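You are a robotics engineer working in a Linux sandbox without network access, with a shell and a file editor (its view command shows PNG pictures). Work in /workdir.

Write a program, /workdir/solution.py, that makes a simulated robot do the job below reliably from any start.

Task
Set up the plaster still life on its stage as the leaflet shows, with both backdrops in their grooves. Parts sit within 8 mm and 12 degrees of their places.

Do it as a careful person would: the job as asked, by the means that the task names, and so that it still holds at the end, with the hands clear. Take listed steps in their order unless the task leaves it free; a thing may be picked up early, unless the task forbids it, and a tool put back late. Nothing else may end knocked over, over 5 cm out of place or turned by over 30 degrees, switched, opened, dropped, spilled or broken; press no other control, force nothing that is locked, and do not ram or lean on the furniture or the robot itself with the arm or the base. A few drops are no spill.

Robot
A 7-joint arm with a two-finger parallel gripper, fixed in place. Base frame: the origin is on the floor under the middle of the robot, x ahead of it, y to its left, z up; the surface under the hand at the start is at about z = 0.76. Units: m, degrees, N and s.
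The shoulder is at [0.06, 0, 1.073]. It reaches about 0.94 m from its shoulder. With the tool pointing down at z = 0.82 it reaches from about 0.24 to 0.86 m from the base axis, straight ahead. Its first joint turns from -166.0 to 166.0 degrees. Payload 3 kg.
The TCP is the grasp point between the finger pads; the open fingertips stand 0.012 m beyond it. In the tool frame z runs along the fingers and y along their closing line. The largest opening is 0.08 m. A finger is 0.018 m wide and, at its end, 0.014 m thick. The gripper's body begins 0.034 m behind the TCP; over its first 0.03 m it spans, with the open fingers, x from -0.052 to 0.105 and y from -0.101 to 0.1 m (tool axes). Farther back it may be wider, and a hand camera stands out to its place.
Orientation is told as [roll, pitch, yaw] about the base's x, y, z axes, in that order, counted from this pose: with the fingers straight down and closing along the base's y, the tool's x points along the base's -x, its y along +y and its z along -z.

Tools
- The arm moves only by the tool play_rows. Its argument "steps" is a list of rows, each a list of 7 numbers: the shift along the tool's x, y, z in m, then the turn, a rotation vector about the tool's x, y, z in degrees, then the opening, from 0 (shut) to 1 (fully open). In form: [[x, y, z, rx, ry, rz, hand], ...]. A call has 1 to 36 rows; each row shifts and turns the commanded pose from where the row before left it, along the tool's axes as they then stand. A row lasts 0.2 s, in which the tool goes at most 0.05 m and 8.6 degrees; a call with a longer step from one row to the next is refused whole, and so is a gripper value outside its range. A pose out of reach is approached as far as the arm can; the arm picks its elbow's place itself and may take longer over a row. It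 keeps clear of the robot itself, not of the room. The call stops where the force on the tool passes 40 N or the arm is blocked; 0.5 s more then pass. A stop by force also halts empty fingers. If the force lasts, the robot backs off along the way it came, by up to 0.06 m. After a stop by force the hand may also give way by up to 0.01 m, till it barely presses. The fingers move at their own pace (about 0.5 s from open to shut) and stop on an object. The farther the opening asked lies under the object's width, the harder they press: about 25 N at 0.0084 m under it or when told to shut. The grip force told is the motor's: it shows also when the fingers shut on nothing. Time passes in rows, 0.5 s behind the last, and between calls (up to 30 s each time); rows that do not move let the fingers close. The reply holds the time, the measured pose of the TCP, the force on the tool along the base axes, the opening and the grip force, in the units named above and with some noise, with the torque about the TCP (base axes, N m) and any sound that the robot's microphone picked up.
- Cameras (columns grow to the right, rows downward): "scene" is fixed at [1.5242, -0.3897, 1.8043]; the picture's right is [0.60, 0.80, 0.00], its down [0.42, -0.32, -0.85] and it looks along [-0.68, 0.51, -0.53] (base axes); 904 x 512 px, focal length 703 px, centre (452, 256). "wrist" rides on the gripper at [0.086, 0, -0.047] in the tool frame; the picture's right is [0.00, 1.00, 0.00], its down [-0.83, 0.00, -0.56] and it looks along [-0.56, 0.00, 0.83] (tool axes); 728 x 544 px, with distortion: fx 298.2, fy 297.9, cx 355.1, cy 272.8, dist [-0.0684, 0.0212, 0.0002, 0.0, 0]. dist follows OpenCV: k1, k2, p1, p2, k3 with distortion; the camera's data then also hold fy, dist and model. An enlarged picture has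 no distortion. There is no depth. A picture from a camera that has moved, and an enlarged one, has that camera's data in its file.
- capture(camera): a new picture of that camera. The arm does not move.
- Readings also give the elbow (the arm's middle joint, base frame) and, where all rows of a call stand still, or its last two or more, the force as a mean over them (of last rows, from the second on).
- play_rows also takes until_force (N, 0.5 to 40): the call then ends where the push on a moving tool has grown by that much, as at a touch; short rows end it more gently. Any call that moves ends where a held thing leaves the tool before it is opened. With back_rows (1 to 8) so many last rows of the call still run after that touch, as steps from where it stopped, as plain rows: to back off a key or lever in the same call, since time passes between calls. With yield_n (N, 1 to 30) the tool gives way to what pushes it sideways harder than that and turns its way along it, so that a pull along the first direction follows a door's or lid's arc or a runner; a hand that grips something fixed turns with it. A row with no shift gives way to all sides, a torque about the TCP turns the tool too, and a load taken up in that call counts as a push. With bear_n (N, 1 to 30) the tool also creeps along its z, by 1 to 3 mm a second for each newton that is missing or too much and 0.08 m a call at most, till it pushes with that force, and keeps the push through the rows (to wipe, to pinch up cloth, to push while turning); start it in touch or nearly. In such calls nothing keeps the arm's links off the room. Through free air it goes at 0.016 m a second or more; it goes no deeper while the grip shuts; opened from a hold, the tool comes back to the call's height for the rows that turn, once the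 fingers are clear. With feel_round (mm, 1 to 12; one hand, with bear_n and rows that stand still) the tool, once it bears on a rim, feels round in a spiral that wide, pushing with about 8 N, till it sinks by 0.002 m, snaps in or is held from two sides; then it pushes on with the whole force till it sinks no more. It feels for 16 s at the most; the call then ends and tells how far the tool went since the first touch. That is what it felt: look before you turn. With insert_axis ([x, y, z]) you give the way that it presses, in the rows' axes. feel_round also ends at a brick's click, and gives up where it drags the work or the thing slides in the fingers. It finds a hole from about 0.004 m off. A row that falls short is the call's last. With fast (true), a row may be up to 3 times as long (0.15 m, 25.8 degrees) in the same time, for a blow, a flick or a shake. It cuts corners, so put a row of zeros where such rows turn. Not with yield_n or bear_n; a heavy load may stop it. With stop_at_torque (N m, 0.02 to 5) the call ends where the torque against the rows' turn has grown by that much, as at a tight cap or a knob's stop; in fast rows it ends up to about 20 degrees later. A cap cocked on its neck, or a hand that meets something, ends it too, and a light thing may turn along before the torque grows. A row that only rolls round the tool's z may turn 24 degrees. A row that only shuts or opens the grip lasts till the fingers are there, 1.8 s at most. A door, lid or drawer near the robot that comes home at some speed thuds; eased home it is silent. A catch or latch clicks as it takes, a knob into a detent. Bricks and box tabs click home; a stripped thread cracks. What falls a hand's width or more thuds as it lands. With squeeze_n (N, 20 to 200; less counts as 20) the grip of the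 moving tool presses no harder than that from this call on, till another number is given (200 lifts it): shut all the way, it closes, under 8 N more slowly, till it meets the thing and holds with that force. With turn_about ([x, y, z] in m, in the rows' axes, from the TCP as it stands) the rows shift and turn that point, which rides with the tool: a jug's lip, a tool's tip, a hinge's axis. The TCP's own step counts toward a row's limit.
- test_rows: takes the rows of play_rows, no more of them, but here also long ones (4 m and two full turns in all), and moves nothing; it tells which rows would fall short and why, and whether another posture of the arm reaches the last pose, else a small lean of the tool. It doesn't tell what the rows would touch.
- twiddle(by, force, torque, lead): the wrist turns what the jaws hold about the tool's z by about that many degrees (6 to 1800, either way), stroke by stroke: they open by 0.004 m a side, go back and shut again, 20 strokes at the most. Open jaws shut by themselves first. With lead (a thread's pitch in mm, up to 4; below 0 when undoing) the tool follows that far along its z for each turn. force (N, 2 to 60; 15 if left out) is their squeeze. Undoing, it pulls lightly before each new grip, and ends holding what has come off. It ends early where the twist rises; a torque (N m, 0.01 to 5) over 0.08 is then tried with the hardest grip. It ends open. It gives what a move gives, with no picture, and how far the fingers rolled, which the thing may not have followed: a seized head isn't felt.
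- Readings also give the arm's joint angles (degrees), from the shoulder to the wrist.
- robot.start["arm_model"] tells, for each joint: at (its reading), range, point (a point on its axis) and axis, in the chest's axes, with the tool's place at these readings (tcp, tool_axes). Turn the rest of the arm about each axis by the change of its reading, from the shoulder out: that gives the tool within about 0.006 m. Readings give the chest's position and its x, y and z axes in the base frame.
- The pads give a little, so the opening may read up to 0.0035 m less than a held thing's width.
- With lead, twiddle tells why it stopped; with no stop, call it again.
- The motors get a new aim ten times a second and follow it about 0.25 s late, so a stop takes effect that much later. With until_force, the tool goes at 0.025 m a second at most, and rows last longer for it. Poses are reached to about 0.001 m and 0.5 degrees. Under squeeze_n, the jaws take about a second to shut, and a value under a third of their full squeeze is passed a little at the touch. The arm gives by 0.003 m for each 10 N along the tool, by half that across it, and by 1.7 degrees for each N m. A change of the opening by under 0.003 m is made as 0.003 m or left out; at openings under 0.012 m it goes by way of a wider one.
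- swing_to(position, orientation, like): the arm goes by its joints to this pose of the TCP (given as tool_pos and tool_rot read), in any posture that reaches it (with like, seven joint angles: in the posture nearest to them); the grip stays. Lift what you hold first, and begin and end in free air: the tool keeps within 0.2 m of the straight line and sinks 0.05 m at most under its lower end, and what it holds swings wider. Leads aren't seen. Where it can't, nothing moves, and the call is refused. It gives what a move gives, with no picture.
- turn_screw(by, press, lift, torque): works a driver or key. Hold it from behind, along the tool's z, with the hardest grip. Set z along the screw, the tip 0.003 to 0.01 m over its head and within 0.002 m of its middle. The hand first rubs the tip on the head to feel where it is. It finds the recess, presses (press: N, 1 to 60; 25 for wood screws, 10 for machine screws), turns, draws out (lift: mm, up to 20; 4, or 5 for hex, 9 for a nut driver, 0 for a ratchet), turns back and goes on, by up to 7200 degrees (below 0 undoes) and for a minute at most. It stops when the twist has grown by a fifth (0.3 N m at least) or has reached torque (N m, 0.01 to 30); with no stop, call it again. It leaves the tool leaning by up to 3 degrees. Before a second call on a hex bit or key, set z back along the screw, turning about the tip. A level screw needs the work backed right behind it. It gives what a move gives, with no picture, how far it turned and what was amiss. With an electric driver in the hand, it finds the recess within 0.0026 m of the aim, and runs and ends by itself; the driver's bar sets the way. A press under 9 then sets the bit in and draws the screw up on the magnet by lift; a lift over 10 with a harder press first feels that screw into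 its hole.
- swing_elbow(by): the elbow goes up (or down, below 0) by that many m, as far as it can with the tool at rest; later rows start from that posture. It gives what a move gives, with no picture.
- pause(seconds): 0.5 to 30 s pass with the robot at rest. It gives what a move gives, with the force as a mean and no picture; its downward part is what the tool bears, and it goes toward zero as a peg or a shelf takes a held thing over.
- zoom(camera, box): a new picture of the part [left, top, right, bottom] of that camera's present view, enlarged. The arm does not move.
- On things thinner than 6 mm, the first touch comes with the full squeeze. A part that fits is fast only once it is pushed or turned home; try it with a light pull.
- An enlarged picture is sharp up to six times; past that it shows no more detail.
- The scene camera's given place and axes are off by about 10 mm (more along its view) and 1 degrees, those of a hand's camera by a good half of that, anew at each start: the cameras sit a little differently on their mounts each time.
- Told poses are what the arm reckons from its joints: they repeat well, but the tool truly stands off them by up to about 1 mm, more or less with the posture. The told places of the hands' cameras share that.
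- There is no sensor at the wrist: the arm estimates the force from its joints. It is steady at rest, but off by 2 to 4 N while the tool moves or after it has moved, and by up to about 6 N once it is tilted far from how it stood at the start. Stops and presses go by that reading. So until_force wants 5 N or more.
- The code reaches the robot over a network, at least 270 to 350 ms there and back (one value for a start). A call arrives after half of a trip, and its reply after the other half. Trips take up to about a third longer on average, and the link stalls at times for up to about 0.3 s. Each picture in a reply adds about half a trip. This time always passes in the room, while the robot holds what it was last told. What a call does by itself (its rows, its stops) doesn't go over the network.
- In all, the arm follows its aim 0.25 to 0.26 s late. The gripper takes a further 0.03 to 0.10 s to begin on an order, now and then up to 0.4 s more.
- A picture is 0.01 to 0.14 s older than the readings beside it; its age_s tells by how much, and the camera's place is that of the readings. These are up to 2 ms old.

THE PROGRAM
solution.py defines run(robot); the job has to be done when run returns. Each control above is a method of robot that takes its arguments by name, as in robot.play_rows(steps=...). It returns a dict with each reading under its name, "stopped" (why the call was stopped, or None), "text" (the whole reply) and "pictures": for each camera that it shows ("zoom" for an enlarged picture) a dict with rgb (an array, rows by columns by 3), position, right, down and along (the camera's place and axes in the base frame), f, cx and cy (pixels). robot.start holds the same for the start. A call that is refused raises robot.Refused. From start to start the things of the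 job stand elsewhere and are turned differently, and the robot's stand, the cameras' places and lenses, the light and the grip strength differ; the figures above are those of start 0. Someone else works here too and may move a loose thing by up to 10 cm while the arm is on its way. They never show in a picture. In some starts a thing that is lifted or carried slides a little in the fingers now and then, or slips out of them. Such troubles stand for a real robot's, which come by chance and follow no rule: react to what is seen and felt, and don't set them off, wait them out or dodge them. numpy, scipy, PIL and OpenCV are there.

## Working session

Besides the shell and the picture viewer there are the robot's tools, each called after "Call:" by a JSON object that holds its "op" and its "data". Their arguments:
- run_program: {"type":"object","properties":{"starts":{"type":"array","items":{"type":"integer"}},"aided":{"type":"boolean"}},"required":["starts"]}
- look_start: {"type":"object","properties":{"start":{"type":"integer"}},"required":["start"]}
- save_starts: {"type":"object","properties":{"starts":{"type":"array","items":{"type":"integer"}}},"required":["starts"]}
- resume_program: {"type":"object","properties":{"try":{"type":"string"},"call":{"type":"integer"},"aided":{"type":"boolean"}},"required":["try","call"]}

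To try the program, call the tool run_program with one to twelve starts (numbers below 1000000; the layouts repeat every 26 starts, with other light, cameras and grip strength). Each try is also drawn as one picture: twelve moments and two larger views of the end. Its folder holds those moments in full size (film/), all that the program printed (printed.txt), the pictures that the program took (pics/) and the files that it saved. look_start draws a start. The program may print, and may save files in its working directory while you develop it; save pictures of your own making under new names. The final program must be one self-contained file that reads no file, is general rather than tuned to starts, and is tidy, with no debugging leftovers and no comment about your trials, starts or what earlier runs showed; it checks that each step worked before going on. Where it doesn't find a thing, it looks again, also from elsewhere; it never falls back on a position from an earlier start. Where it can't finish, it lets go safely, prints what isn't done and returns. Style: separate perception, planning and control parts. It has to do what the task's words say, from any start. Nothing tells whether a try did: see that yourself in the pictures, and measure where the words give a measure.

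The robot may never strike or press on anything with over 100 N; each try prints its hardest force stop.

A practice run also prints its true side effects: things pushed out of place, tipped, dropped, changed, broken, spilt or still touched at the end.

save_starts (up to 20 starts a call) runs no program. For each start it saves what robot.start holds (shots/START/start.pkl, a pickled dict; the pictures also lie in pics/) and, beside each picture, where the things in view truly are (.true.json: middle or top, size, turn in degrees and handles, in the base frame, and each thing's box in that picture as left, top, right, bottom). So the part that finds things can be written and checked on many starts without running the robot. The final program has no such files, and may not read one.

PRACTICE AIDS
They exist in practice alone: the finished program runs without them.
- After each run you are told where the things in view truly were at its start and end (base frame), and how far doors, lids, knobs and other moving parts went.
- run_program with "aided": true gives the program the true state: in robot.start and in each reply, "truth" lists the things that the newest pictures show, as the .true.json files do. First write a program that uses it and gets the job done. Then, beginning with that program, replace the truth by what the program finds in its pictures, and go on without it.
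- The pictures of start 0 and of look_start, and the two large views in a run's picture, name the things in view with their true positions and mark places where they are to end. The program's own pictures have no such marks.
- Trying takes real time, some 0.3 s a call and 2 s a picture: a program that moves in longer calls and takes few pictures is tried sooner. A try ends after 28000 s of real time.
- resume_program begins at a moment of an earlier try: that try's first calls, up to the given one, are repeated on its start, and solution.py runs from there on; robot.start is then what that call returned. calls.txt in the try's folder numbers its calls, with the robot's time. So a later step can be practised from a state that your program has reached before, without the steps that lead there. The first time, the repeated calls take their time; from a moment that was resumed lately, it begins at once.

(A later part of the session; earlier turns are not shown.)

```bash
cd /workdir; cat src/80_job.py
```

```text
# ======================================================================================
# Control: handling the things
# ======================================================================================

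CARRY_HOVER = 0.045
BESIDE_GROOVE = 0.008
MOST_SLIDE = 0.005
LOOSE_OPENING = 0.01
PULL_PRESS, PULL_FORCE = 0.0015, 28.0

# How far to the side of a groove, and how far short of its end, a backdrop's corner is aimed at each try.
GROOVE_TRIES = ((0.0, 0.006), (0.002, 0.014), (-0.002, 0.026), (0.004, 0.038), (-0.004, 0.038))

# How far a corner is pressed on, and drawn to either side, to find a groove that it has missed.
SWEEPS = ((0.0015, 0.004), (0.0025, 0.0065))


class Hands:
    """Takes things, carries them, sets them down and pushes them."""

    def __init__(self, mover, planner, lookout):
        self.arm, self.mover, self.planner, self.lookout, self.scene = mover.arm, mover, planner, lookout, mover.scene

    def check_base(self, T):
        """Makes sure of the stage or the cast board if the pose is on it; tells whether it was where it had been."""
        return all(self.lookout.confirm(base) for base in BASES if self.scene.is_over(base, T))

    def take(self, name, plan):
        """Goes above a thing, checks that it is still there, grips it, checks the grip and lifts it."""
        grasp, grip = plan.grasp, inverse(plan.pick.place) @ plan.pick.tool
        self.arm.set_opening(grasp.span + 2 * FINGER_ROOM)
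        self.mover.go(plan.pick, HOVER)
        if not (self.lookout.confirm(name) if name in PARTS else self.check_base(plan.pick.place)):
            raise Setback(f"the {name} is not where it was")
        alike = self.scene.poses[name] @ SYMMETRIES[name]
        tool = alike[np.argmin(pose_gap(alike, plan.pick.place)[1])] @ grip
        self.mover.slide(shifted(tool, 0.045 * way_out(tool)))
        self.mover.slide(tool)
        self.arm.settle(tool)
        off = inverse(self.arm.tool) @ tool
        self.arm.set_opening(0.0)
        trace("grip", name, self.arm.opening, grasp.width, self.arm.force)
        if abs(self.arm.opening - grasp.width) > 0.006 or self.arm.opening < 0.002:
            self.scene.doubted.add(name)
            raise Setback(f"the fingers did not close on the {name} as expected")
        self.scene.held = Held(name, pose(None, off[:3, 3] * [1, 0, 1]) @ inverse(grasp.tool), grasp)
        del self.scene.poses[name]
        self.arm.move([shifted(self.arm.tool, 0.016 * UP), shifted(self.arm.tool, CARRY_HOVER * UP)], [0.004, SLOW])

    def pry(self, name, plan):
        """Slides a finger under the rim of a fallen backdrop, grips it there and raises it."""
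        self.arm.set_opening(plan.opening)
        self.mover.go(plan, HOVER)
        self.mover.slide(plan.tool)
        self.scene.doubted.add(name)
        self.mover.slide(plan.end, 0.003)
        self.arm.set_opening(0.0)
        trace("hook", self.arm.opening, self.arm.force)
        self.scene.held = Held(name, inverse(plan.grasp.tool), plan.grasp)
        del self.scene.poses[name]
        self.arm.move([plan.lift], 0.004)
        trace("pried", self.arm.opening, self.arm.force)
        self.check_hold()

    def holds(self):
        return self.scene.held is not None and self.arm.opening > max(0.002, 0.4 * self.scene.held.grasp.width)

    def check_hold(self):
        if not self.holds():
            raise Setback(f"the {self.scene.held.name} slipped out of the fingers")

    def release(self, T):
        """Lets go of the held thing, which should be at this pose."""
        name, _, grasp = self.scene.held
        self.scene.held = None
        self.scene.put(name, T)
        self.arm.set_opening(max(self.arm.opening, grasp.span) + 2 * RELEASE_ROOM)
        self.mover.rise(HOVER)

    def anchored(self, T):
        """A function that gives this pose anew when the stage or the cast board under it has been measured anew."""
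        for base in BASES:
            if self.scene.is_over(base, T):
                local = inverse(self.scene.poses[base]) @ T
                return lambda: self.scene.poses[base] @ local
        return lambda: T

    def carry_to(self, target):
        """Brings the held thing above its target, checking that on the way; gives the tool's pose at the target."""
        name, held, grasp = self.scene.held
        grasp = grasp._replace(tool=inverse(held))
        for _ in range(3):
            around = self.planner.surroundings()
            stance = self.planner.stance(name, only(target()), grasp, RELEASE_ROOM, around, q_now=self.arm.joints)
            if stance is None:
                raise Setback(f"the {name} can't be set down as it is held")
            trace("carry", stance.cost, tilt_of(stance.tool), stance.joints[3])
            grip = inverse(stance.place) @ stance.tool
            for stop_above in (True, False):
                self.mover.go(stance._replace(tool=target() @ grip), CARRY_HOVER, stop_above)
                self.check_hold()
                arrived = pose_gap(target() @ grip, self.arm.tool)[0] < CARRY_HOVER + 0.005
                if not self.check_base(target()):
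                    break
                if arrived:
                    return target() @ grip
        raise Setback(f"the place for the {name} could not be made sure of")

    def set_down(self, target):
        """Lowers the held part till it stands on something, and lets go."""
        name = self.scene.held.name
        tool = self.carry_to(target)
        self.mover.slide(shifted(tool, 0.035 * UP), 0.004)
        self.arm.settle(shifted(tool, 0.035 * UP))
        touched = self.arm.lower(tool[2, 3], 0.009)
        trace("set down", (self.arm.tool - tool)[:3, 3] * 1000, self.arm.force, touched)
        self.check_hold()
        if not touched:
            self.scene.doubted.update({RESTS_ON.get(name)} & set(self.scene.poses))
            raise Setback(f"there was nothing to set the {name} on")
        self.release(target())

    def insert(self, slot):
        """Sets the held backdrop into a groove, and lets go.

        One corner goes in first and is slid to the groove's end; then the other one is swung down."""
        name = self.scene.held.name
        for aside, run_up in GROOVE_TRIES:
            seated = shifted(self.carry_to(slot), aside * slot()[:3, 1])
            along, tipped = self.planner.lead_in(slot(), seated, self.arm.joints, run_up)
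            short = shifted(tipped, -run_up * along)
            top = self.touch_beside(slot(), short)
            if top is not None and top > GROOVE_DEPTH + MOST_SLIDE:
                self.regrip(slot(), seated, top)
                top = self.touch_beside(slot(), short)
            if top is not None and self.dip(shifted(short, top * UP), slot()[:3, 1]):
                over = OVERRUN * along + (top - BITE) * UP
                self.arm.move([shifted(tipped, over), shifted(seated, over)], 0.003)
                floor = shifted(seated, OVERRUN / 2 * along + (top - GROOVE_DEPTH) * UP)
                self.arm.follow([floor, shifted(floor, -0.003 * UP)], CREEP, until_force=TOUCH_FORCE)
                trace("down", (inverse(slot()) @ self.arm.tool - inverse(slot()) @ floor)[:3, 3] * 1000, self.arm.force)
                self.check_hold()
                return self.release(slot())
            self.arm.move([shifted(self.arm.tool, (seated[2, 3] + CARRY_HOVER - self.arm.tool[2, 3]) * UP)], SLOW)
        raise Setback(f"the {name} did not go into its groove")

    def touch_beside(self, slot, tool, height=CARRY_HOVER):
        """Touches down next to a groove, from this height; gives how far above the pose the tool then is, or None."""
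        base = self.scene.poses["stage" if self.scene.is_over("stage", slot) else "board"]
        inward = slot[:3, 1] * np.sign((base - slot)[:3, 3] @ slot[:3, 1])
        self.mover.slide(shifted(tool, BESIDE_GROOVE * inward + height * UP), 0.004)
        touched = self.arm.lower(tool[2, 3] + GROOVE_DEPTH, 0.015)
        self.check_hold()
        trace("beside", (self.arm.tool - tool)[2, 3] * 1000, touched)
        return (self.arm.tool - tool)[2, 3] if touched else None

    def regrip(self, slot, seated, top):
        """Squares up a backdrop that has slid down: lets it stand between the loosened fingers, and grips it anew."""
        top = self.touch_beside(slot, seated, top + 0.02)
        if top is not None:
            self.arm.loosen(LOOSE_OPENING, shifted(self.arm.tool, (GROOVE_DEPTH - top) * UP))
            self.arm.set_opening(0.0)
            trace("regrip", (self.arm.tool - seated)[2, 3] * 1000, self.arm.opening, self.arm.force)
            self.check_hold()

    def dip(self, mouth, across):
        """Given the tool's pose with a corner at a groove's mouth: tells whether that could be lowered into it."""
        above, inside = shifted(mouth, 0.003 * UP), shifted(mouth, -BITE * UP)
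        self.arm.move([shifted(self.arm.tool, 0.003 * UP), above], 0.004)
        self.arm.settle(above, 0.0004)
        for sweep in (*SWEEPS, None):
            self.arm.follow([inside], CREEP, until_force=TOUCH_FORCE)
            trace("dip", (self.arm.tool - mouth)[:3, 3] @ across * 1000, (self.arm.tool - mouth)[2, 3] * 1000, self.arm.force)
            self.check_hold()
            if self.arm.tool[2, 3] < inside[2, 3] + 0.002:
                return True
            if sweep:
                press, width = sweep
                self.arm.follow([shifted(mouth, side * width * across - press * UP) for side in (0, 1, -1, 0)], CREEP)
        return False

    def put(self, T):
        """Puts the held thing at this pose."""
        (self.insert if self.scene.held.name in BACKDROPS else self.set_down)(self.anchored(T))

    def shove(self, push):
        """Lowers the fingertips beside a thing, pushes it, and draws back and up."""
        self.mover.slide(push.tool)
        self.arm.follow([push.end], 0.003, until_force=GUARD_FORCE)
        back = shifted(self.arm.tool, 0.006 * unit((push.tool - push.end)[:3, 3]))
        self.arm.move([back, shifted(back, HOVER * UP)], SLOW)

    def drag(self, pull):
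        """Sets a fingertip's corner into a groove, draws the stage along by it, and rises."""
        way = (pull.end - pull.tool)[:3, 3]
        self.mover.slide(shifted(pull.tool, 0.02 * UP))
        if self.arm.lower(pull.tool[2, 3] - PULL_HOVER, 0.006):
            trace("hooked", (self.arm.tool - pull.tool)[2, 3] * 1000 + 5, self.arm.force)
            pressed = shifted(self.arm.tool, -PULL_PRESS * UP)
            stopped = self.arm.follow([pressed, shifted(pressed, way)], 0.003, until_force=PULL_FORCE)
            trace("drawn", stopped, self.arm.force)
        self.arm.move([shifted(self.arm.tool, HOVER * UP)], SLOW)

    def let_go(self):
        """After a setback: puts aside what the hand still holds, opens it and draws it up."""
        if self.holds():
            try:
                self.put_back()
            except Setback as setback:
                print(f"Setback: {setback}.")
        if self.scene.held:
            name, held, _ = self.scene.held
            if self.holds():
                self.arm.lower(TABLE + 0.06, 0.05)
            T = self.arm.tool @ held
            self.release(pose(turn(UP, yaw_of(T)), np.append(T[:2, 3], BOARD_TOP + HALF_HEIGHT[name])))
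            self.scene.doubted.add(name)
        else:
            if self.arm.hand == 0 and self.arm.opening > 0.002:
                self.arm.set_opening(self.arm.opening + 2 * FINGER_ROOM)
            if self.arm.tool[2, 3] < VIEWING_FLOOR + 0.03:
                self.mover.rise(HOVER)

    def put_back(self):
        name, held, grasp = self.scene.held
        self.mover.rise(0.03)
        rests = self.planner.rests(name)
        stance = self.planner.stance(name, rests, grasp._replace(tool=inverse(held)), RELEASE_ROOM, self.planner.surroundings())
        if stance is None and name in LYING:
            rests = self.planner.lying_rests(name)
            stance = self.planner.stance(name, rests, grasp._replace(tool=inverse(held)), RELEASE_ROOM, self.planner.surroundings())
        if stance is None:
            raise Setback(f"there is no place to put the {name} aside")
        self.put(stance.place)


# ======================================================================================
# The job
# ======================================================================================

PLACE_DISTANCE, PLACE_ANGLE = 0.006, 9.0
STAGE_ALLOWANCE = 0.045
MOST_STEPS, MOST_SETBACKS = 50, 14


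class Job:
    """Sets up the still life, step by step as the leaflet shows."""

    def __init__(self, robot):
        kinematics = Kinematics(robot.start)
        self.scene, self.arm = Scene(), Arm(robot)
        self.planner = Planner(kinematics, self.scene)
        self.mover = Mover(self.arm, Navigator(kinematics, self.scene))
        self.lookout = Lookout(Eyes(robot, self.arm), self.mover)
        self.hands = Hands(self.mover, self.planner, self.lookout)
        self.stage_judged_at, self.stage_drawn_by = None, np.zeros(3)

    def in_place(self, name):
        """Whether a thing was in its place when it was last seen."""
        if name not in self.scene.poses or "stage" not in self.scene.poses:
            return False
        distance, angle = misplacement(name, self.scene.poses[name], self.scene.goal(name))
        if name in BACKDROPS:
            return distance < 0.004 and angle < 1.0
        return distance < PLACE_DISTANCE and angle < PLACE_ANGLE

    def to_do(self):
        return [name for name in PLACES if not self.in_place(name) or name in self.scene.doubted]

    def run(self):
        """Works till all is seen to be in place, or till it has no more tries."""
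        self.lookout.survey()
        setbacks, trouble_at = 0, None
        for _ in range(MOST_STEPS):
            try:
                if trouble_at is not None:
                    self.lookout.look_back(trouble_at)
                    trouble_at = None
                if self.to_do():
                    self.step(self.to_do()[0])
                if not self.to_do():
                    self.lookout.inspect()
                if not self.to_do():
                    return
            except Setback as setback:
                print(f"Setback: {setback}.")
                setbacks, trouble_at = setbacks + 1, self.arm.tool[:3, 3]
                self.hands.let_go()
                if setbacks > MOST_SETBACKS:
                    return

    def step(self, name):
        """One move toward a thing's being in its place."""
        trace("STEP", name)
        for other in PLACES:
            may_be_covered = other in PARTS and any(self.scene.slot_of(plate) is None for plate in BACKDROPS)
            if not self.scene.knows(other) and not may_be_covered:
                self.lookout.examine(other)
        self.bring_stage_near()
        if self.in_place(name):
            return
        stranded = self.planner.stranded_by(name, self.to_do())
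        if stranded:
            return self.move(stranded, Planner.way_aside)
        if name != "cube" or not self.cube_is_pushable():
            self.move(name, Planner.way_to_stage)
        if name == "cube" and self.cube_is_pushable():
            self.push_cube()

    def move(self, name, way, depth=0):
        """Moves a thing by a way of the planner's, or first what hinders that; and checks where it ends."""
        self.arm.set_opening(FULL_OPENING)
        self.lookout.examine(name)
        plan = way(self.planner, name, self.arm.joints)
        if plan is None:
            hindrance = self.planner.hindrance(name, way) if depth < 2 else None
            trace("hindrance", name, hindrance)
            if hindrance is None:
                raise Setback(f"there is no way to move the {name}")
            return self.move(hindrance, Planner.way_aside, depth + 1)
        trace("plan", name, self.scene.is_over("stage", plan.target), plan.cost, plan.grasp.tool[:3, 3] * 1000,
              tilt_of(plan.grasp.tool), type(plan).__name__, tilt_of((plan if isinstance(plan, Pry) else plan.pick).tool), angle_between(plan.target[:3, 2], UP))
        target = self.hands.anchored(plan.target)
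        (self.hands.pry if isinstance(plan, Pry) else self.hands.take)(name, plan)
        self.hands.put(target())
        self.arm.set_opening(FULL_OPENING)
        self.lookout.examine(name)
        trace("placed", name, misplacement(name, self.scene.poses[name], target()))

    def bring_stage_near(self):
        """Draws the stage toward the robot while the steps to come would be out of easy reach."""
        first = self.scene.poses["stage"]
        if self.stage_judged_at is not None and pose_gap(first, self.stage_judged_at)[0] < 0.008:
            return
        for _ in range(8):
            before = self.scene.poses["stage"]
            wish = self.planner.stage_wish(self.to_do(), STAGE_ALLOWANCE - np.linalg.norm(self.stage_drawn_by))
            trace("wish", wish)
            pull = None if wish is None else self.planner.stage_pull(pose(first[:3, :3], before[:3, 3] + wish))
            if pull is None:
                break
            trace("stage pull", pull.cost, (pull.end - pull.tool)[:3, 3] * 1000, tilt_of(pull.tool), pull.joints[3])
            self.arm.set_opening(pull.opening)
            self.mover.go(pull, HOVER)
            if self.hands.check_base(before):
                self.hands.drag(pull)
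                self.lookout.search_base("stage")
                self.stage_drawn_by += (self.scene.poses["stage"] - before)[:3, 3]
        self.stage_judged_at = self.scene.poses["stage"]

    def cube_is_pushable(self):
        """Whether the cube stands on the stage, in line before its square."""
        goal, cube = self.scene.goal("cube"), self.scene.poses["cube"]
        side, short, height = apply(inverse(goal), cube[:3, 3])
        return (-0.11 < short < -0.002 and abs(side) < 0.005 - 0.3 * short and abs(height) < 0.006
                and misplacement("cube", cube, goal)[1] < 25 and self.planner.room_at("cube", np.array([cube, goal])).min() > 0)

    def push_cube(self):
        """Slides the cube into the corner between the backdrops, where the hand has no room to hold it."""
        self.arm.set_opening(FULL_OPENING)
        for _ in range(4):
            goal, cube = self.scene.goal("cube"), self.scene.poses["cube"]
            if pose_gap(cube, goal)[0] > 0.03:
                goal = shifted(goal, -0.018 * goal[:3, 1])
            push = self.planner.cube_push(cube, goal, self.arm.joints)
            if not np.isfinite(push.cost):
                raise Setback("the cube can't be pushed to its place")
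            self.mover.go(push, HOVER)
            if not (self.hands.check_base(goal) and self.lookout.confirm("cube")):
                raise Setback("the cube is not where it was")
            self.hands.shove(push)
            self.scene.put("cube", goal)
            self.lookout.examine("cube")
            trace("pushed", (inverse(self.scene.goal("cube")) @ self.scene.poses["cube"])[:3, 3] * 1000)
            if not self.cube_is_pushable():
                return


def run(robot):
    job = Job(robot)
    try:
        job.run()
    except (Setback, Impasse) as reason:
        print(f"Gave up: {reason}.")
        with suppress(Setback, Impasse):
            job.hands.let_go()
    print("Not done: " + ", ".join(job.to_do()) + "." if job.to_do() else "The still life is set up.")
```

```bash
cd /workdir; cat src/45_room.py src/50_grasps.py src/57_routes.py
```

```text
# ======================================================================================
# Planning: room to move
# ======================================================================================

FAR = 0.04


class Shape:
    """A body for clearance checks: boxes that fill it, and points along its edges."""

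    def __init__(self, blocks=Blocks(), points=()):
        self.blocks, self.points = blocks, np.reshape(points, (-1, 3))

    def __add__(self, other):
        return Shape(self.blocks + other.blocks, np.vstack([self.points, other.points]))

    def moved(self, T):
        return Shape(self.blocks.moved(T), apply(T, self.points))

    def near(self, centre, radius):
        """What there is of this body within a sphere."""
        local = np.abs(apply(inverse(self.blocks.poses), centre)) - self.blocks.halves
        return Shape(self.blocks[np.linalg.norm(np.maximum(local, 0), axis=1) < radius],
                     self.points[np.linalg.norm(self.points - centre, axis=1) < radius])

    def clearance(self, T, world):
        """The gap to the world with this body at each of the poses; FAR at the most."""
        low, high = self.points.min(0) - FAR, self.points.max(0) + FAR
        gaps = [np.zeros(0)]
        for first in range(0, len(T), 50):
            poses = T[first:first + 50]
            points = apply(poses, self.points)
            centre = points.mean((0, 1))
            near = world.near(centre, np.sqrt(((points - centre) ** 2 @ np.ones(3)).max()) + FAR)
            local = apply(inverse(poses), near.points)
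            inside = (local > low) & (local < high)
            inside = inside[..., 0] & inside[..., 1] & inside[..., 2]
            gap = np.full(inside.shape, FAR)
            gap[inside] = self.blocks.distance(local[inside])
            gaps.append(np.minimum(gap.min(1, initial=FAR), near.blocks.distance(points).min(1)))
        return np.concatenate(gaps)


def edge_points(vertices):
    points = np.vstack([vertices, Outline(None, 0.008).add_solid(vertices).rows[:, :3]])
    return points[np.unique(np.round(points / 0.005), axis=0, return_index=True)[1]]


def boxy_shape(blocks):
    return Shape(blocks, np.vstack([edge_points(corners) for corners in blocks.corners().reshape(-1, 8, 3)]))


@lru_cache(64)
def hand_shape(opening):
    blocks = hand_blocks(opening)
    return Shape(blocks, blocks.corners())


PART_CORES = {"cube": span((-24, 24), (-24, 24), (-24, 24)), "tube": span((-16, 16), (-16, 16), (-34, 34)),
              "cone": span((-9, 9), (-9, 9), (-40, 0)), "ball": span((-14, 14), (-14, 14), (-14, 14)),
              "prism": span((-15, 15), (-18, 18), (-26, 26))}
SHAPES = {"stage": boxy_shape(STAGE), "board": boxy_shape(BOARD), "leaflet": boxy_shape(LEAFLET),
          **{name: boxy_shape(Blocks(np.eye(4), backdrop.half)) for name, backdrop in BACKDROPS.items()},
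          **{name: Shape(PART_CORES[name], edge_points(VERTICES[name])) for name in PARTS}}
SCREENS = {**{name: SHAPES[name].blocks for name in ("leaflet", "cube", *BACKDROPS)},
           "tube": span((-20, 20), (-20, 20), (-34, 34)), "ball": span((-19, 19), (-19, 19), (-19, 19)),
           "cone": span((-17, 17), (-17, 17), (-40, -10)) + span((-9, 9), (-9, 9), (-10, 28)),
           "prism": span((-21, 21), (-21, 21), (-26, 26))}
TABLE_TOP = Shape(span((-3000, 3000), (-3000, 3000), (0, TABLE * 1000)))
UNSEEN = TABLE_TOP.moved(pose(None, 0.27 * UP))
ARM_RADIUS = 0.062


def arm_clearance(kinematics, q, world):
    """The gap between the world and the wrist and forearm, for joint angles (n, 7)."""
    T, joints, _ = kinematics.forward(q)
    elbow, wrist = joints[:, 3], joints[:, 5]
    centres = [apply(T, [0, 0, -0.2]), apply(T, [0, 0, -0.24])]
    centres = np.stack(centres + [wrist + share * (elbow - wrist) for share in (0, 0.15, 0.3, 0.5)], 1)
    return world.blocks.distance(centres).min(1) - ARM_RADIUS


Held = namedtuple("Held", "name pose grasp")
TABLE_STEPS = np.arange(-1.1, 1.1, 0.02)
TABLE_CELLS = grid(TABLE_STEPS, TABLE_STEPS, [TABLE])


class Scene:
    """Where the things were last seen, which of those places are in doubt, and where the table has shown bare."""

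    def __init__(self):
        self.poses, self.doubted, self.held = {}, set(), None
        self.bare = np.zeros(len(TABLE_CELLS), bool)
        self.times_seen, self.times_bare = np.zeros((2, len(TABLE_CELLS)))

    def knows(self, name):
        return name in self.poses and name not in self.doubted

    def put(self, name, T):
        """Notes a thing's pose. A round part that leans gets a level y axis."""
        leans = name in ("tube", "cone") and abs(T[2, 2]) < 0.99
        self.poses[name] = pose(axes_from_z(T[:3, 2], UP), T[:3, 3]) if leans else T
        self.doubted.discard(name)

    def goal(self, name):
        return self.poses["stage"] @ PLACES[name]

    def slots(self, name):
        """A backdrop's pose in its groove in the stage, and in the cast board."""
        return self.goal(name), self.poses["board"] @ BACKDROPS[name].on_board

    def slot_of(self, name):
        """The groove that a backdrop stands at, or None."""
        for slot in self.slots(name):
            distance, angle = misplacement(name, self.poses[name], slot)
            if distance < 0.03 and angle < 7:
                return slot
        return None

    def staged(self, name):
        """The pose, squared up, of a part that stands upright on the stage or on the part meant for it; or None."""
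        alike = self.poses[name] @ SYMMETRIES[name]
        T = alike[np.argmax(alike[:, 2, 2])]
        for z in (self.goal(name)[2, 3], STAGE_TOP + HALF_HEIGHT[name]):
            if self.is_over("stage", T) and angle_between(T[:3, 2], UP) < 12 and abs(T[2, 3] - z) < 0.01:
                return flat_pose(T[0, 3], T[1, 3], z, yaw_of(T))
        return None

    def world(self, without=()):
        """All that is in the way. Till the leaflet is found, something as tall may stand anywhere."""
        ground = TABLE_TOP if "leaflet" in self.poses else UNSEEN
        return sum((SHAPES[name].moved(T) for name, T in self.poses.items() if name not in without), ground)

    def solids(self, without=()):
        """The boxes of the table and of the things that are known to be where they were."""
        return self.world((*without, *self.doubted)).blocks

    def screens(self, without=()):
        """The boxes that may hide other things."""
        return sum((SCREENS[name].moved(self.poses[name]) for name in SCREENS
                    if self.knows(name) and name not in without), Blocks())

    def is_over(self, base, T):
        return np.all(np.abs(apply(inverse(self.poses[base]), T[:3, 3])[:2]) < BASES[base].halves[0, :2])

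    def riders(self, base):
        """The things that stand on the stage, or on the cast board."""
        return [name for name in PLACES if name in self.poses and self.is_over(base, self.poses[name])]

    def move_base(self, base, T):
        shift = T @ inverse(self.poses[base])
        self.poses.update({name: shift @ self.poses[name] for name in self.riders(base)})
        self.put(base, T)

    def table_margin(self, points, surely=False):
        """How far inside the table's edges the points lie.

        From beside the table, its hanging cloth looks like more of it; sure is only what the views agree on."""
        top = ndimage.binary_opening(self.bare.reshape(len(TABLE_STEPS), -1), np.ones((3, 3))).ravel()
        if surely:
            top &= self.times_bare >= np.maximum(0.8 * self.times_seen, 3)
        edges = ConvexHull(TABLE_CELLS[top, :2]).equations
        return -(points[..., :2] @ edges[:, :2].T + edges[:, 2]).max(-1)

    def steadiness(self, stages):
        """For each pose of the stage: positive if it would not tip over the table's edge when a corner is pressed."""
        corners = self.table_margin(apply(stages, STAGE.corners()), surely=True).min(-1)
        return corners + 0.35 * self.table_margin(stages[..., :3, 3], surely=True)

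    def clutter(self):
        """Whatever else may stand on the table: posts where it has never shown bare."""
        cells = TABLE_CELLS[~self.bare]
        cells = cells[self.table_margin(cells) > 0.02]
        cells = cells[self.world().blocks[1:].distance(cells + 0.015 * UP) > 0.035]
        return Shape(points=[cells + height * UP for height in (0.01, 0.035, 0.06, 0.085)])


# ======================================================================================
# Planning: grasps
# ======================================================================================

DOWN = np.diag([-1.0, 1.0, -1.0])

# A grasp is the tool's pose in the thing's frame. Its pads touch where the thing is `width` thick;
# `span` is the most room that the thing takes up between the fingers.
Grasp = namedtuple("Grasp", "tool width span cost")

# The tool's poses in a backdrop's frame before and after a finger slides under it; `side` is up along its y.
Hook = namedtuple("Hook", "grasp start tool opening side cost")

# Held this far from its end, a backdrop does not turn in the fingers when that end touches down.
BEST_LEVER = 0.042


def pinch(point, tilt, back=0.0, spin=0.0):
    """The tool closing along y on a point, from above but tilted about y, and drawn back a little."""
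    return pose(turn(UP, spin) @ turn(EY, tilt) @ DOWN, point) @ pose(None, (0, 0, -back))


def cone_width(height):
    return 0.022 - 0.55 * height


def make_grasps():
    slants = [(tilt, back) for tilt in range(-70, 71, 10) for back in ((0.0, 0.005) if abs(tilt) > 30 else (0.0,))]
    grasps = {
        "cube": [Grasp(pinch((0, 0, 0), tilt, back), 0.048, 0.048, 40 * back)
                 for tilt in range(-40, 41, 10) for back in (0.002, 0.008, 0.014)],
        "tube": [Grasp(pinch((0, 0, z), tilt, back), 0.042, 0.042, cost + 200 * back)
                 for tilt, back in slants for z, cost in ((0.008, 0.0), (0.018, 0.3), (0.027, 1.2))],
        "prism": [Grasp(pinch((0, 0, z), tilt, back, spin), width, width, cost + extra + 200 * back)
                  for tilt, back in slants for z, cost in ((0.003, 0.0), (0.011, 0.3), (0.019, 1.2))
                  for spin, width, extra in ((0, 0.0416, 0.0), (90, 0.048, 1.5))],
        "cone": [Grasp(pinch((0, 0, z), tilt, back), cone_width(z - 0.011), cone_width(z - 0.016), cost + 60 * back)
                 for tilt in range(-100, 101, 10) for z, cost in ((-0.016, 0.3), (-0.004, 0.0), (0.012, 0.6))
                 for back in ((0.0, 0.007) if abs(tilt) > 40 else (0.0,))],
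        "ball": [Grasp(pinch((0, 0, 0), 0, back), 0.044, 0.044, cost) for back, cost in ((0.002, 0.0), (0.006, 1.5))],
    }
    for name, backdrop in BACKDROPS.items():
        half_x, half_y, half_z = backdrop.half
        grasps[name] = [Grasp(pinch((x, 0, half_z - depth), tilt), 2 * half_y, 0.014,
                              45 * abs(half_x - abs(x) - BEST_LEVER) + cost)
                        for x in np.linspace(-1, 1, 9) * (half_x - 0.016) for tilt in range(-50, 51, 10)
                        for depth, cost in ((0.027, 0.0), (0.018, 0.5), (0.011, 1.5))]
    return {name: sorted(each, key=lambda g: g.cost + 4 * g.tool[2, 2]) for name, each in grasps.items()}


def make_hooks(half):
    """Ways to take a backdrop that lies too low for the hand to come at it edgewise.

    The hand comes more steeply, by the skew, and slides one finger under the rim. Once the fingers
    press and the hand rises, the backdrop turns up between them, into an ordinary grasp."""
    half_x, half_y, half_z = half
    rims = [(x, half_z, tilt, abs(tilt)) for x, tilt in grid(np.linspace(-1, 1, 7) * (half_x - 0.016), [-25, 0, 25])]
    rims += [(side * half_x, half_z, side * tilt, 0) for side, tilt in grid([-1, 1], [30, 45, 60])]
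    rims += [(side * half_x, z, side * 62, 28) for side, z in grid([-1, 1], np.linspace(-0.045, 0.045, 4))]
    hooks = []
    for (x, z, tilt, slant), (overlap, cost) in product(rims, ((0.007, 4.0), (0.01, 2.5), (0.015, 1.0), (0.024, 0.0))):
        grasp = Grasp(pinch((x, 0, z), tilt, FINGERTIP - overlap), 2 * half_y, 0.014, cost + (tilt / 40) ** 2)
        depth = overlap + 0.009 * np.tan(np.radians(slant))
        for side, skew in grid([-1, 1], [0, 15, 25, 35, 45, 55, 62]):
            sin, cos = np.sin(np.radians(skew)), np.cos(np.radians(skew))
            opening = (depth * sin + 2 * half_y) / cos + 0.014
            on_rim = grasp.tool @ pose(turn(EX, side * skew), (0, -side * half_y, FINGERTIP - depth))
            to_tcp = (0, side * (opening / 2 - max(0.007 - depth * sin, 0)), depth - FINGERTIP)
            tool = on_rim @ pose(None, to_tcp)
            start = shifted(tool, -(depth * cos + 0.014) * grasp.tool[:3, 2])
            hooks.append(Hook(grasp, start, tool, round(opening / 0.004) * 0.004, side, grasp.cost + (skew / 35) ** 2))
    return hooks


def make_symmetries():
    """The turns that leave each thing looking the same."""
    def spins(step):
        return turn(UP, np.arange(0, 360, step))

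    def with_flips(rotations):
        return np.concatenate([rotations, rotations @ turn(EX, 180)])

    leans = [turn(EX, a) @ turn(EY, b) for a in (-20, 0, 20) for b in range(-45, 46, 15)]
    rotations = {"cube": Rotation.create_group("O").as_matrix(), "tube": with_flips(spins(10)), "cone": spins(10),
                 "ball": np.concatenate([spins(10) @ lean for lean in leans]), "prism": with_flips(spins(60)),
                 **{name: with_flips(spins(180)) for name in BACKDROPS}}
    return {name: pose(R) for name, R in rotations.items()}


GRASPS = make_grasps()
HOOKS = {name: make_hooks(backdrop.half) for name, backdrop in BACKDROPS.items()}
SYMMETRIES = make_symmetries()

# Let go leaning by no more than this (degrees), a part settles on its foot.
SAFE_LEAN = {"tube": 18.0, "cone": 33.0, "prism": 20.0}
LYING = {"tube": turn(EY, 90), "cone": turn(EY, 105.4), "prism": turn(EY, 90) @ turn(UP, 30)}


# ======================================================================================
# Planning: viewpoints and routes
# ======================================================================================

CRUISE_FLOOR = TABLE + 0.1
VIEWING_FLOOR = TABLE + 0.15
CRUISE_GAP = 0.018
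SAG = 0.025

Sights = namedtuple("Sights", "directions costs")
Load = namedtuple("Load", "body held")


class Navigator:
    """Finds places to look from, and free ways for the hand with what it holds."""

    def __init__(self, kinematics, scene):
        self.kinematics, self.scene = kinematics, scene

    def load(self, opening):
        hand, held = hand_shape(opening), self.scene.held
        thing = SHAPES[held.name].moved(held.pose) if held else None
        return Load(hand + thing if held else hand, thing)

    def sights_about(self, target, out, side):
        """A line of sight that leans outward and sideways from straight down; or, if need be, more outward."""
        outward, more = self.kinematics.outward(target), np.array([0.0, 0.3, 0.7])
        wanted = unit(out * outward + side * np.cross(UP, outward) - UP)
        return Sights(unit(wanted + more[:, None] * outward), 600 * more)

    def open_sights(self, points, distance, screens, earlier, normal=None):
        """Lines of sight that show the points, best unlike the earlier ones and not along a face with this normal."""
        target = points.mean(0)
        directions = unit(np.vstack([ring(0.25, -1, 6), ring(0.5, -1, 12), ring(0.85, -1, 12)]))
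        costs = np.array([1500 * screens.crossed(target - distance * d, points).mean() for d in directions])
        costs += 100 * ramp(directions[:, 2], -0.85, -0.75) + 100 * ramp(directions @ self.kinematics.outward(target), 0.1, -0.5)
        for age, direction in enumerate(earlier[::-1]):
            costs += 900 / (1 + age) * ramp(angle_between(directions, direction), 48, 10) ** 2
        if normal is not None:
            costs += 900 * ramp(np.abs(directions @ normal), 0.55, 0.1)
        return Sights(directions, costs)

    def viewpoints(self, camera, target, sights, distance, q_now, load, roll=None):
        """Stances, unlike each other and the best first, whose camera looks at the target along one of the sights."""
        k, farther, pitch, spin = grid(np.argsort(sights.costs)[:14], [0, 0.06, 0.14], [0, -14], np.arange(0, 360, 15)).T
        sight = sights.directions[k.astype(int)]
        axes = turn(sight, spin) @ axes_from_z(sight, [0.6, 0.8, 0]) @ turn(EX, pitch)
        T = pose(axes, target - (distance + farther)[:, None] * sight) @ inverse(camera.mount)
        cost = sights.costs[k.astype(int)] + 1500 * farther - pitch
        fine = (tilt_of(T) < STEEPEST_TILT) & (apply(T, load.body.blocks.corners())[..., 2].min(1) > VIEWING_FLOOR)
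        if not fine.any():
            return
        T, cost = T[fine], cost[fine]
        q, spare = self.kinematics.solve(T)
        cost += np.abs(q - q_now) @ [1, 1, 1, 1, 1, 1, 0.5] + (0 if roll is None else 3 * np.abs(q[:, 6] - roll))
        order, world = np.argsort(cost), self.scene.world()
        order = order[spare[order] > 12]
        given = []
        for k in np.array_split(order, len(order) // 60 + 1):
            clear = (load.body.clearance(T[k], world) > 0.025) & (arm_clearance(self.kinematics, q[k], world) > 0.02)
            for i in k[clear]:
                if all(np.abs(q[i] - other).max() > 30 for other in given):
                    given.append(q[i])
                    yield Stance(cost[i], T[i], q[i], None)

    def route(self, start, q_start, goal, q_goal, load):
        """The legs (up, across, down) of a free way between two poses, or None.

        It leaves room for a held thing to sag in the fingers."""
        world = self.scene.world()

        def gaps(path):
            gap = load.body.clearance(path, world)
            return np.minimum(gap, load.held.clearance(shifted(path, -SAG * UP), world)) if load.held else gap

        share = np.linspace(0, 1, 40)[:, None]
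        joints = q_start + share * (q_goal - q_start)
        rotations = self.kinematics.forward(joints)[0][:, :3, :3]
        choices = grid(np.arange(0, 0.26, 0.02), [0, 0.04, 0.1, -0.04], [0, 0.3, 0.7], [0, 1, 2])
        choices = choices[np.argsort(np.abs(choices) @ [1, 0.7, 0.08, 0.01])]
        if pose_gap(start, goal)[1] < 20 and np.linalg.norm(goal[:2, 3] - start[:2, 3]) < 0.03:
            rotations = Slerp([0, 1], Rotation.from_matrix([start[:3, :3], goal[:3, :3]]))(share[:, 0]).as_matrix()
            choices = np.vstack([[-1, 0, 0, 0], choices])
        direct = pose(rotations, (1 - share) * start[:3, 3] + share * goal[:3, 3])
        direct[0], direct[-1] = start, goal
        outward = self.kinematics.outward(direct[:, :3, 3])
        lowest = apply(direct, load.body.points)[..., 2].min(1, keepdims=True)
        profiles = (1.0, ramp(share, 1.0, 0.6), ramp(share, 0.0, 0.4))
        end_gaps = gaps(direct[[0, -1]]) - 0.003
        end_spare = min(0.0, self.kinematics.solve(direct[[0, -1]], joints[[0, -1]])[1].min() - 3)
        for extra, bow, pull, profile in choices:
            lift = np.maximum(CRUISE_FLOOR + extra - lowest, 0) * profiles[int(profile)]
            across = shifted(direct, lift * UP - outward * (bow * np.sin(np.pi * share) + pull * lift))
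            legs = [between(start, across[0], 0.01, 5), across, between(across[-1], goal, 0.01, 5)]
            path = np.concatenate(legs)
            from_ends = np.linalg.norm((path[:, None, :3, 3] - direct[[0, -1], :3, 3]) * [1, 1, 0], axis=2)
            least = np.minimum((end_gaps + 0.25 * from_ends).min(1), CRUISE_GAP)
            if any(np.any(gaps(path[::stride]) < least[::stride]) for stride in (9, 1)):
                continue
            guess = np.concatenate([[q_start] * len(legs[0]), joints, [q_goal] * len(legs[2])])
            q, spare = self.kinematics.solve(path, guess)
            if spare.min() >= end_spare and arm_clearance(self.kinematics, q, world).min() > 0:
                return legs
        return None
```

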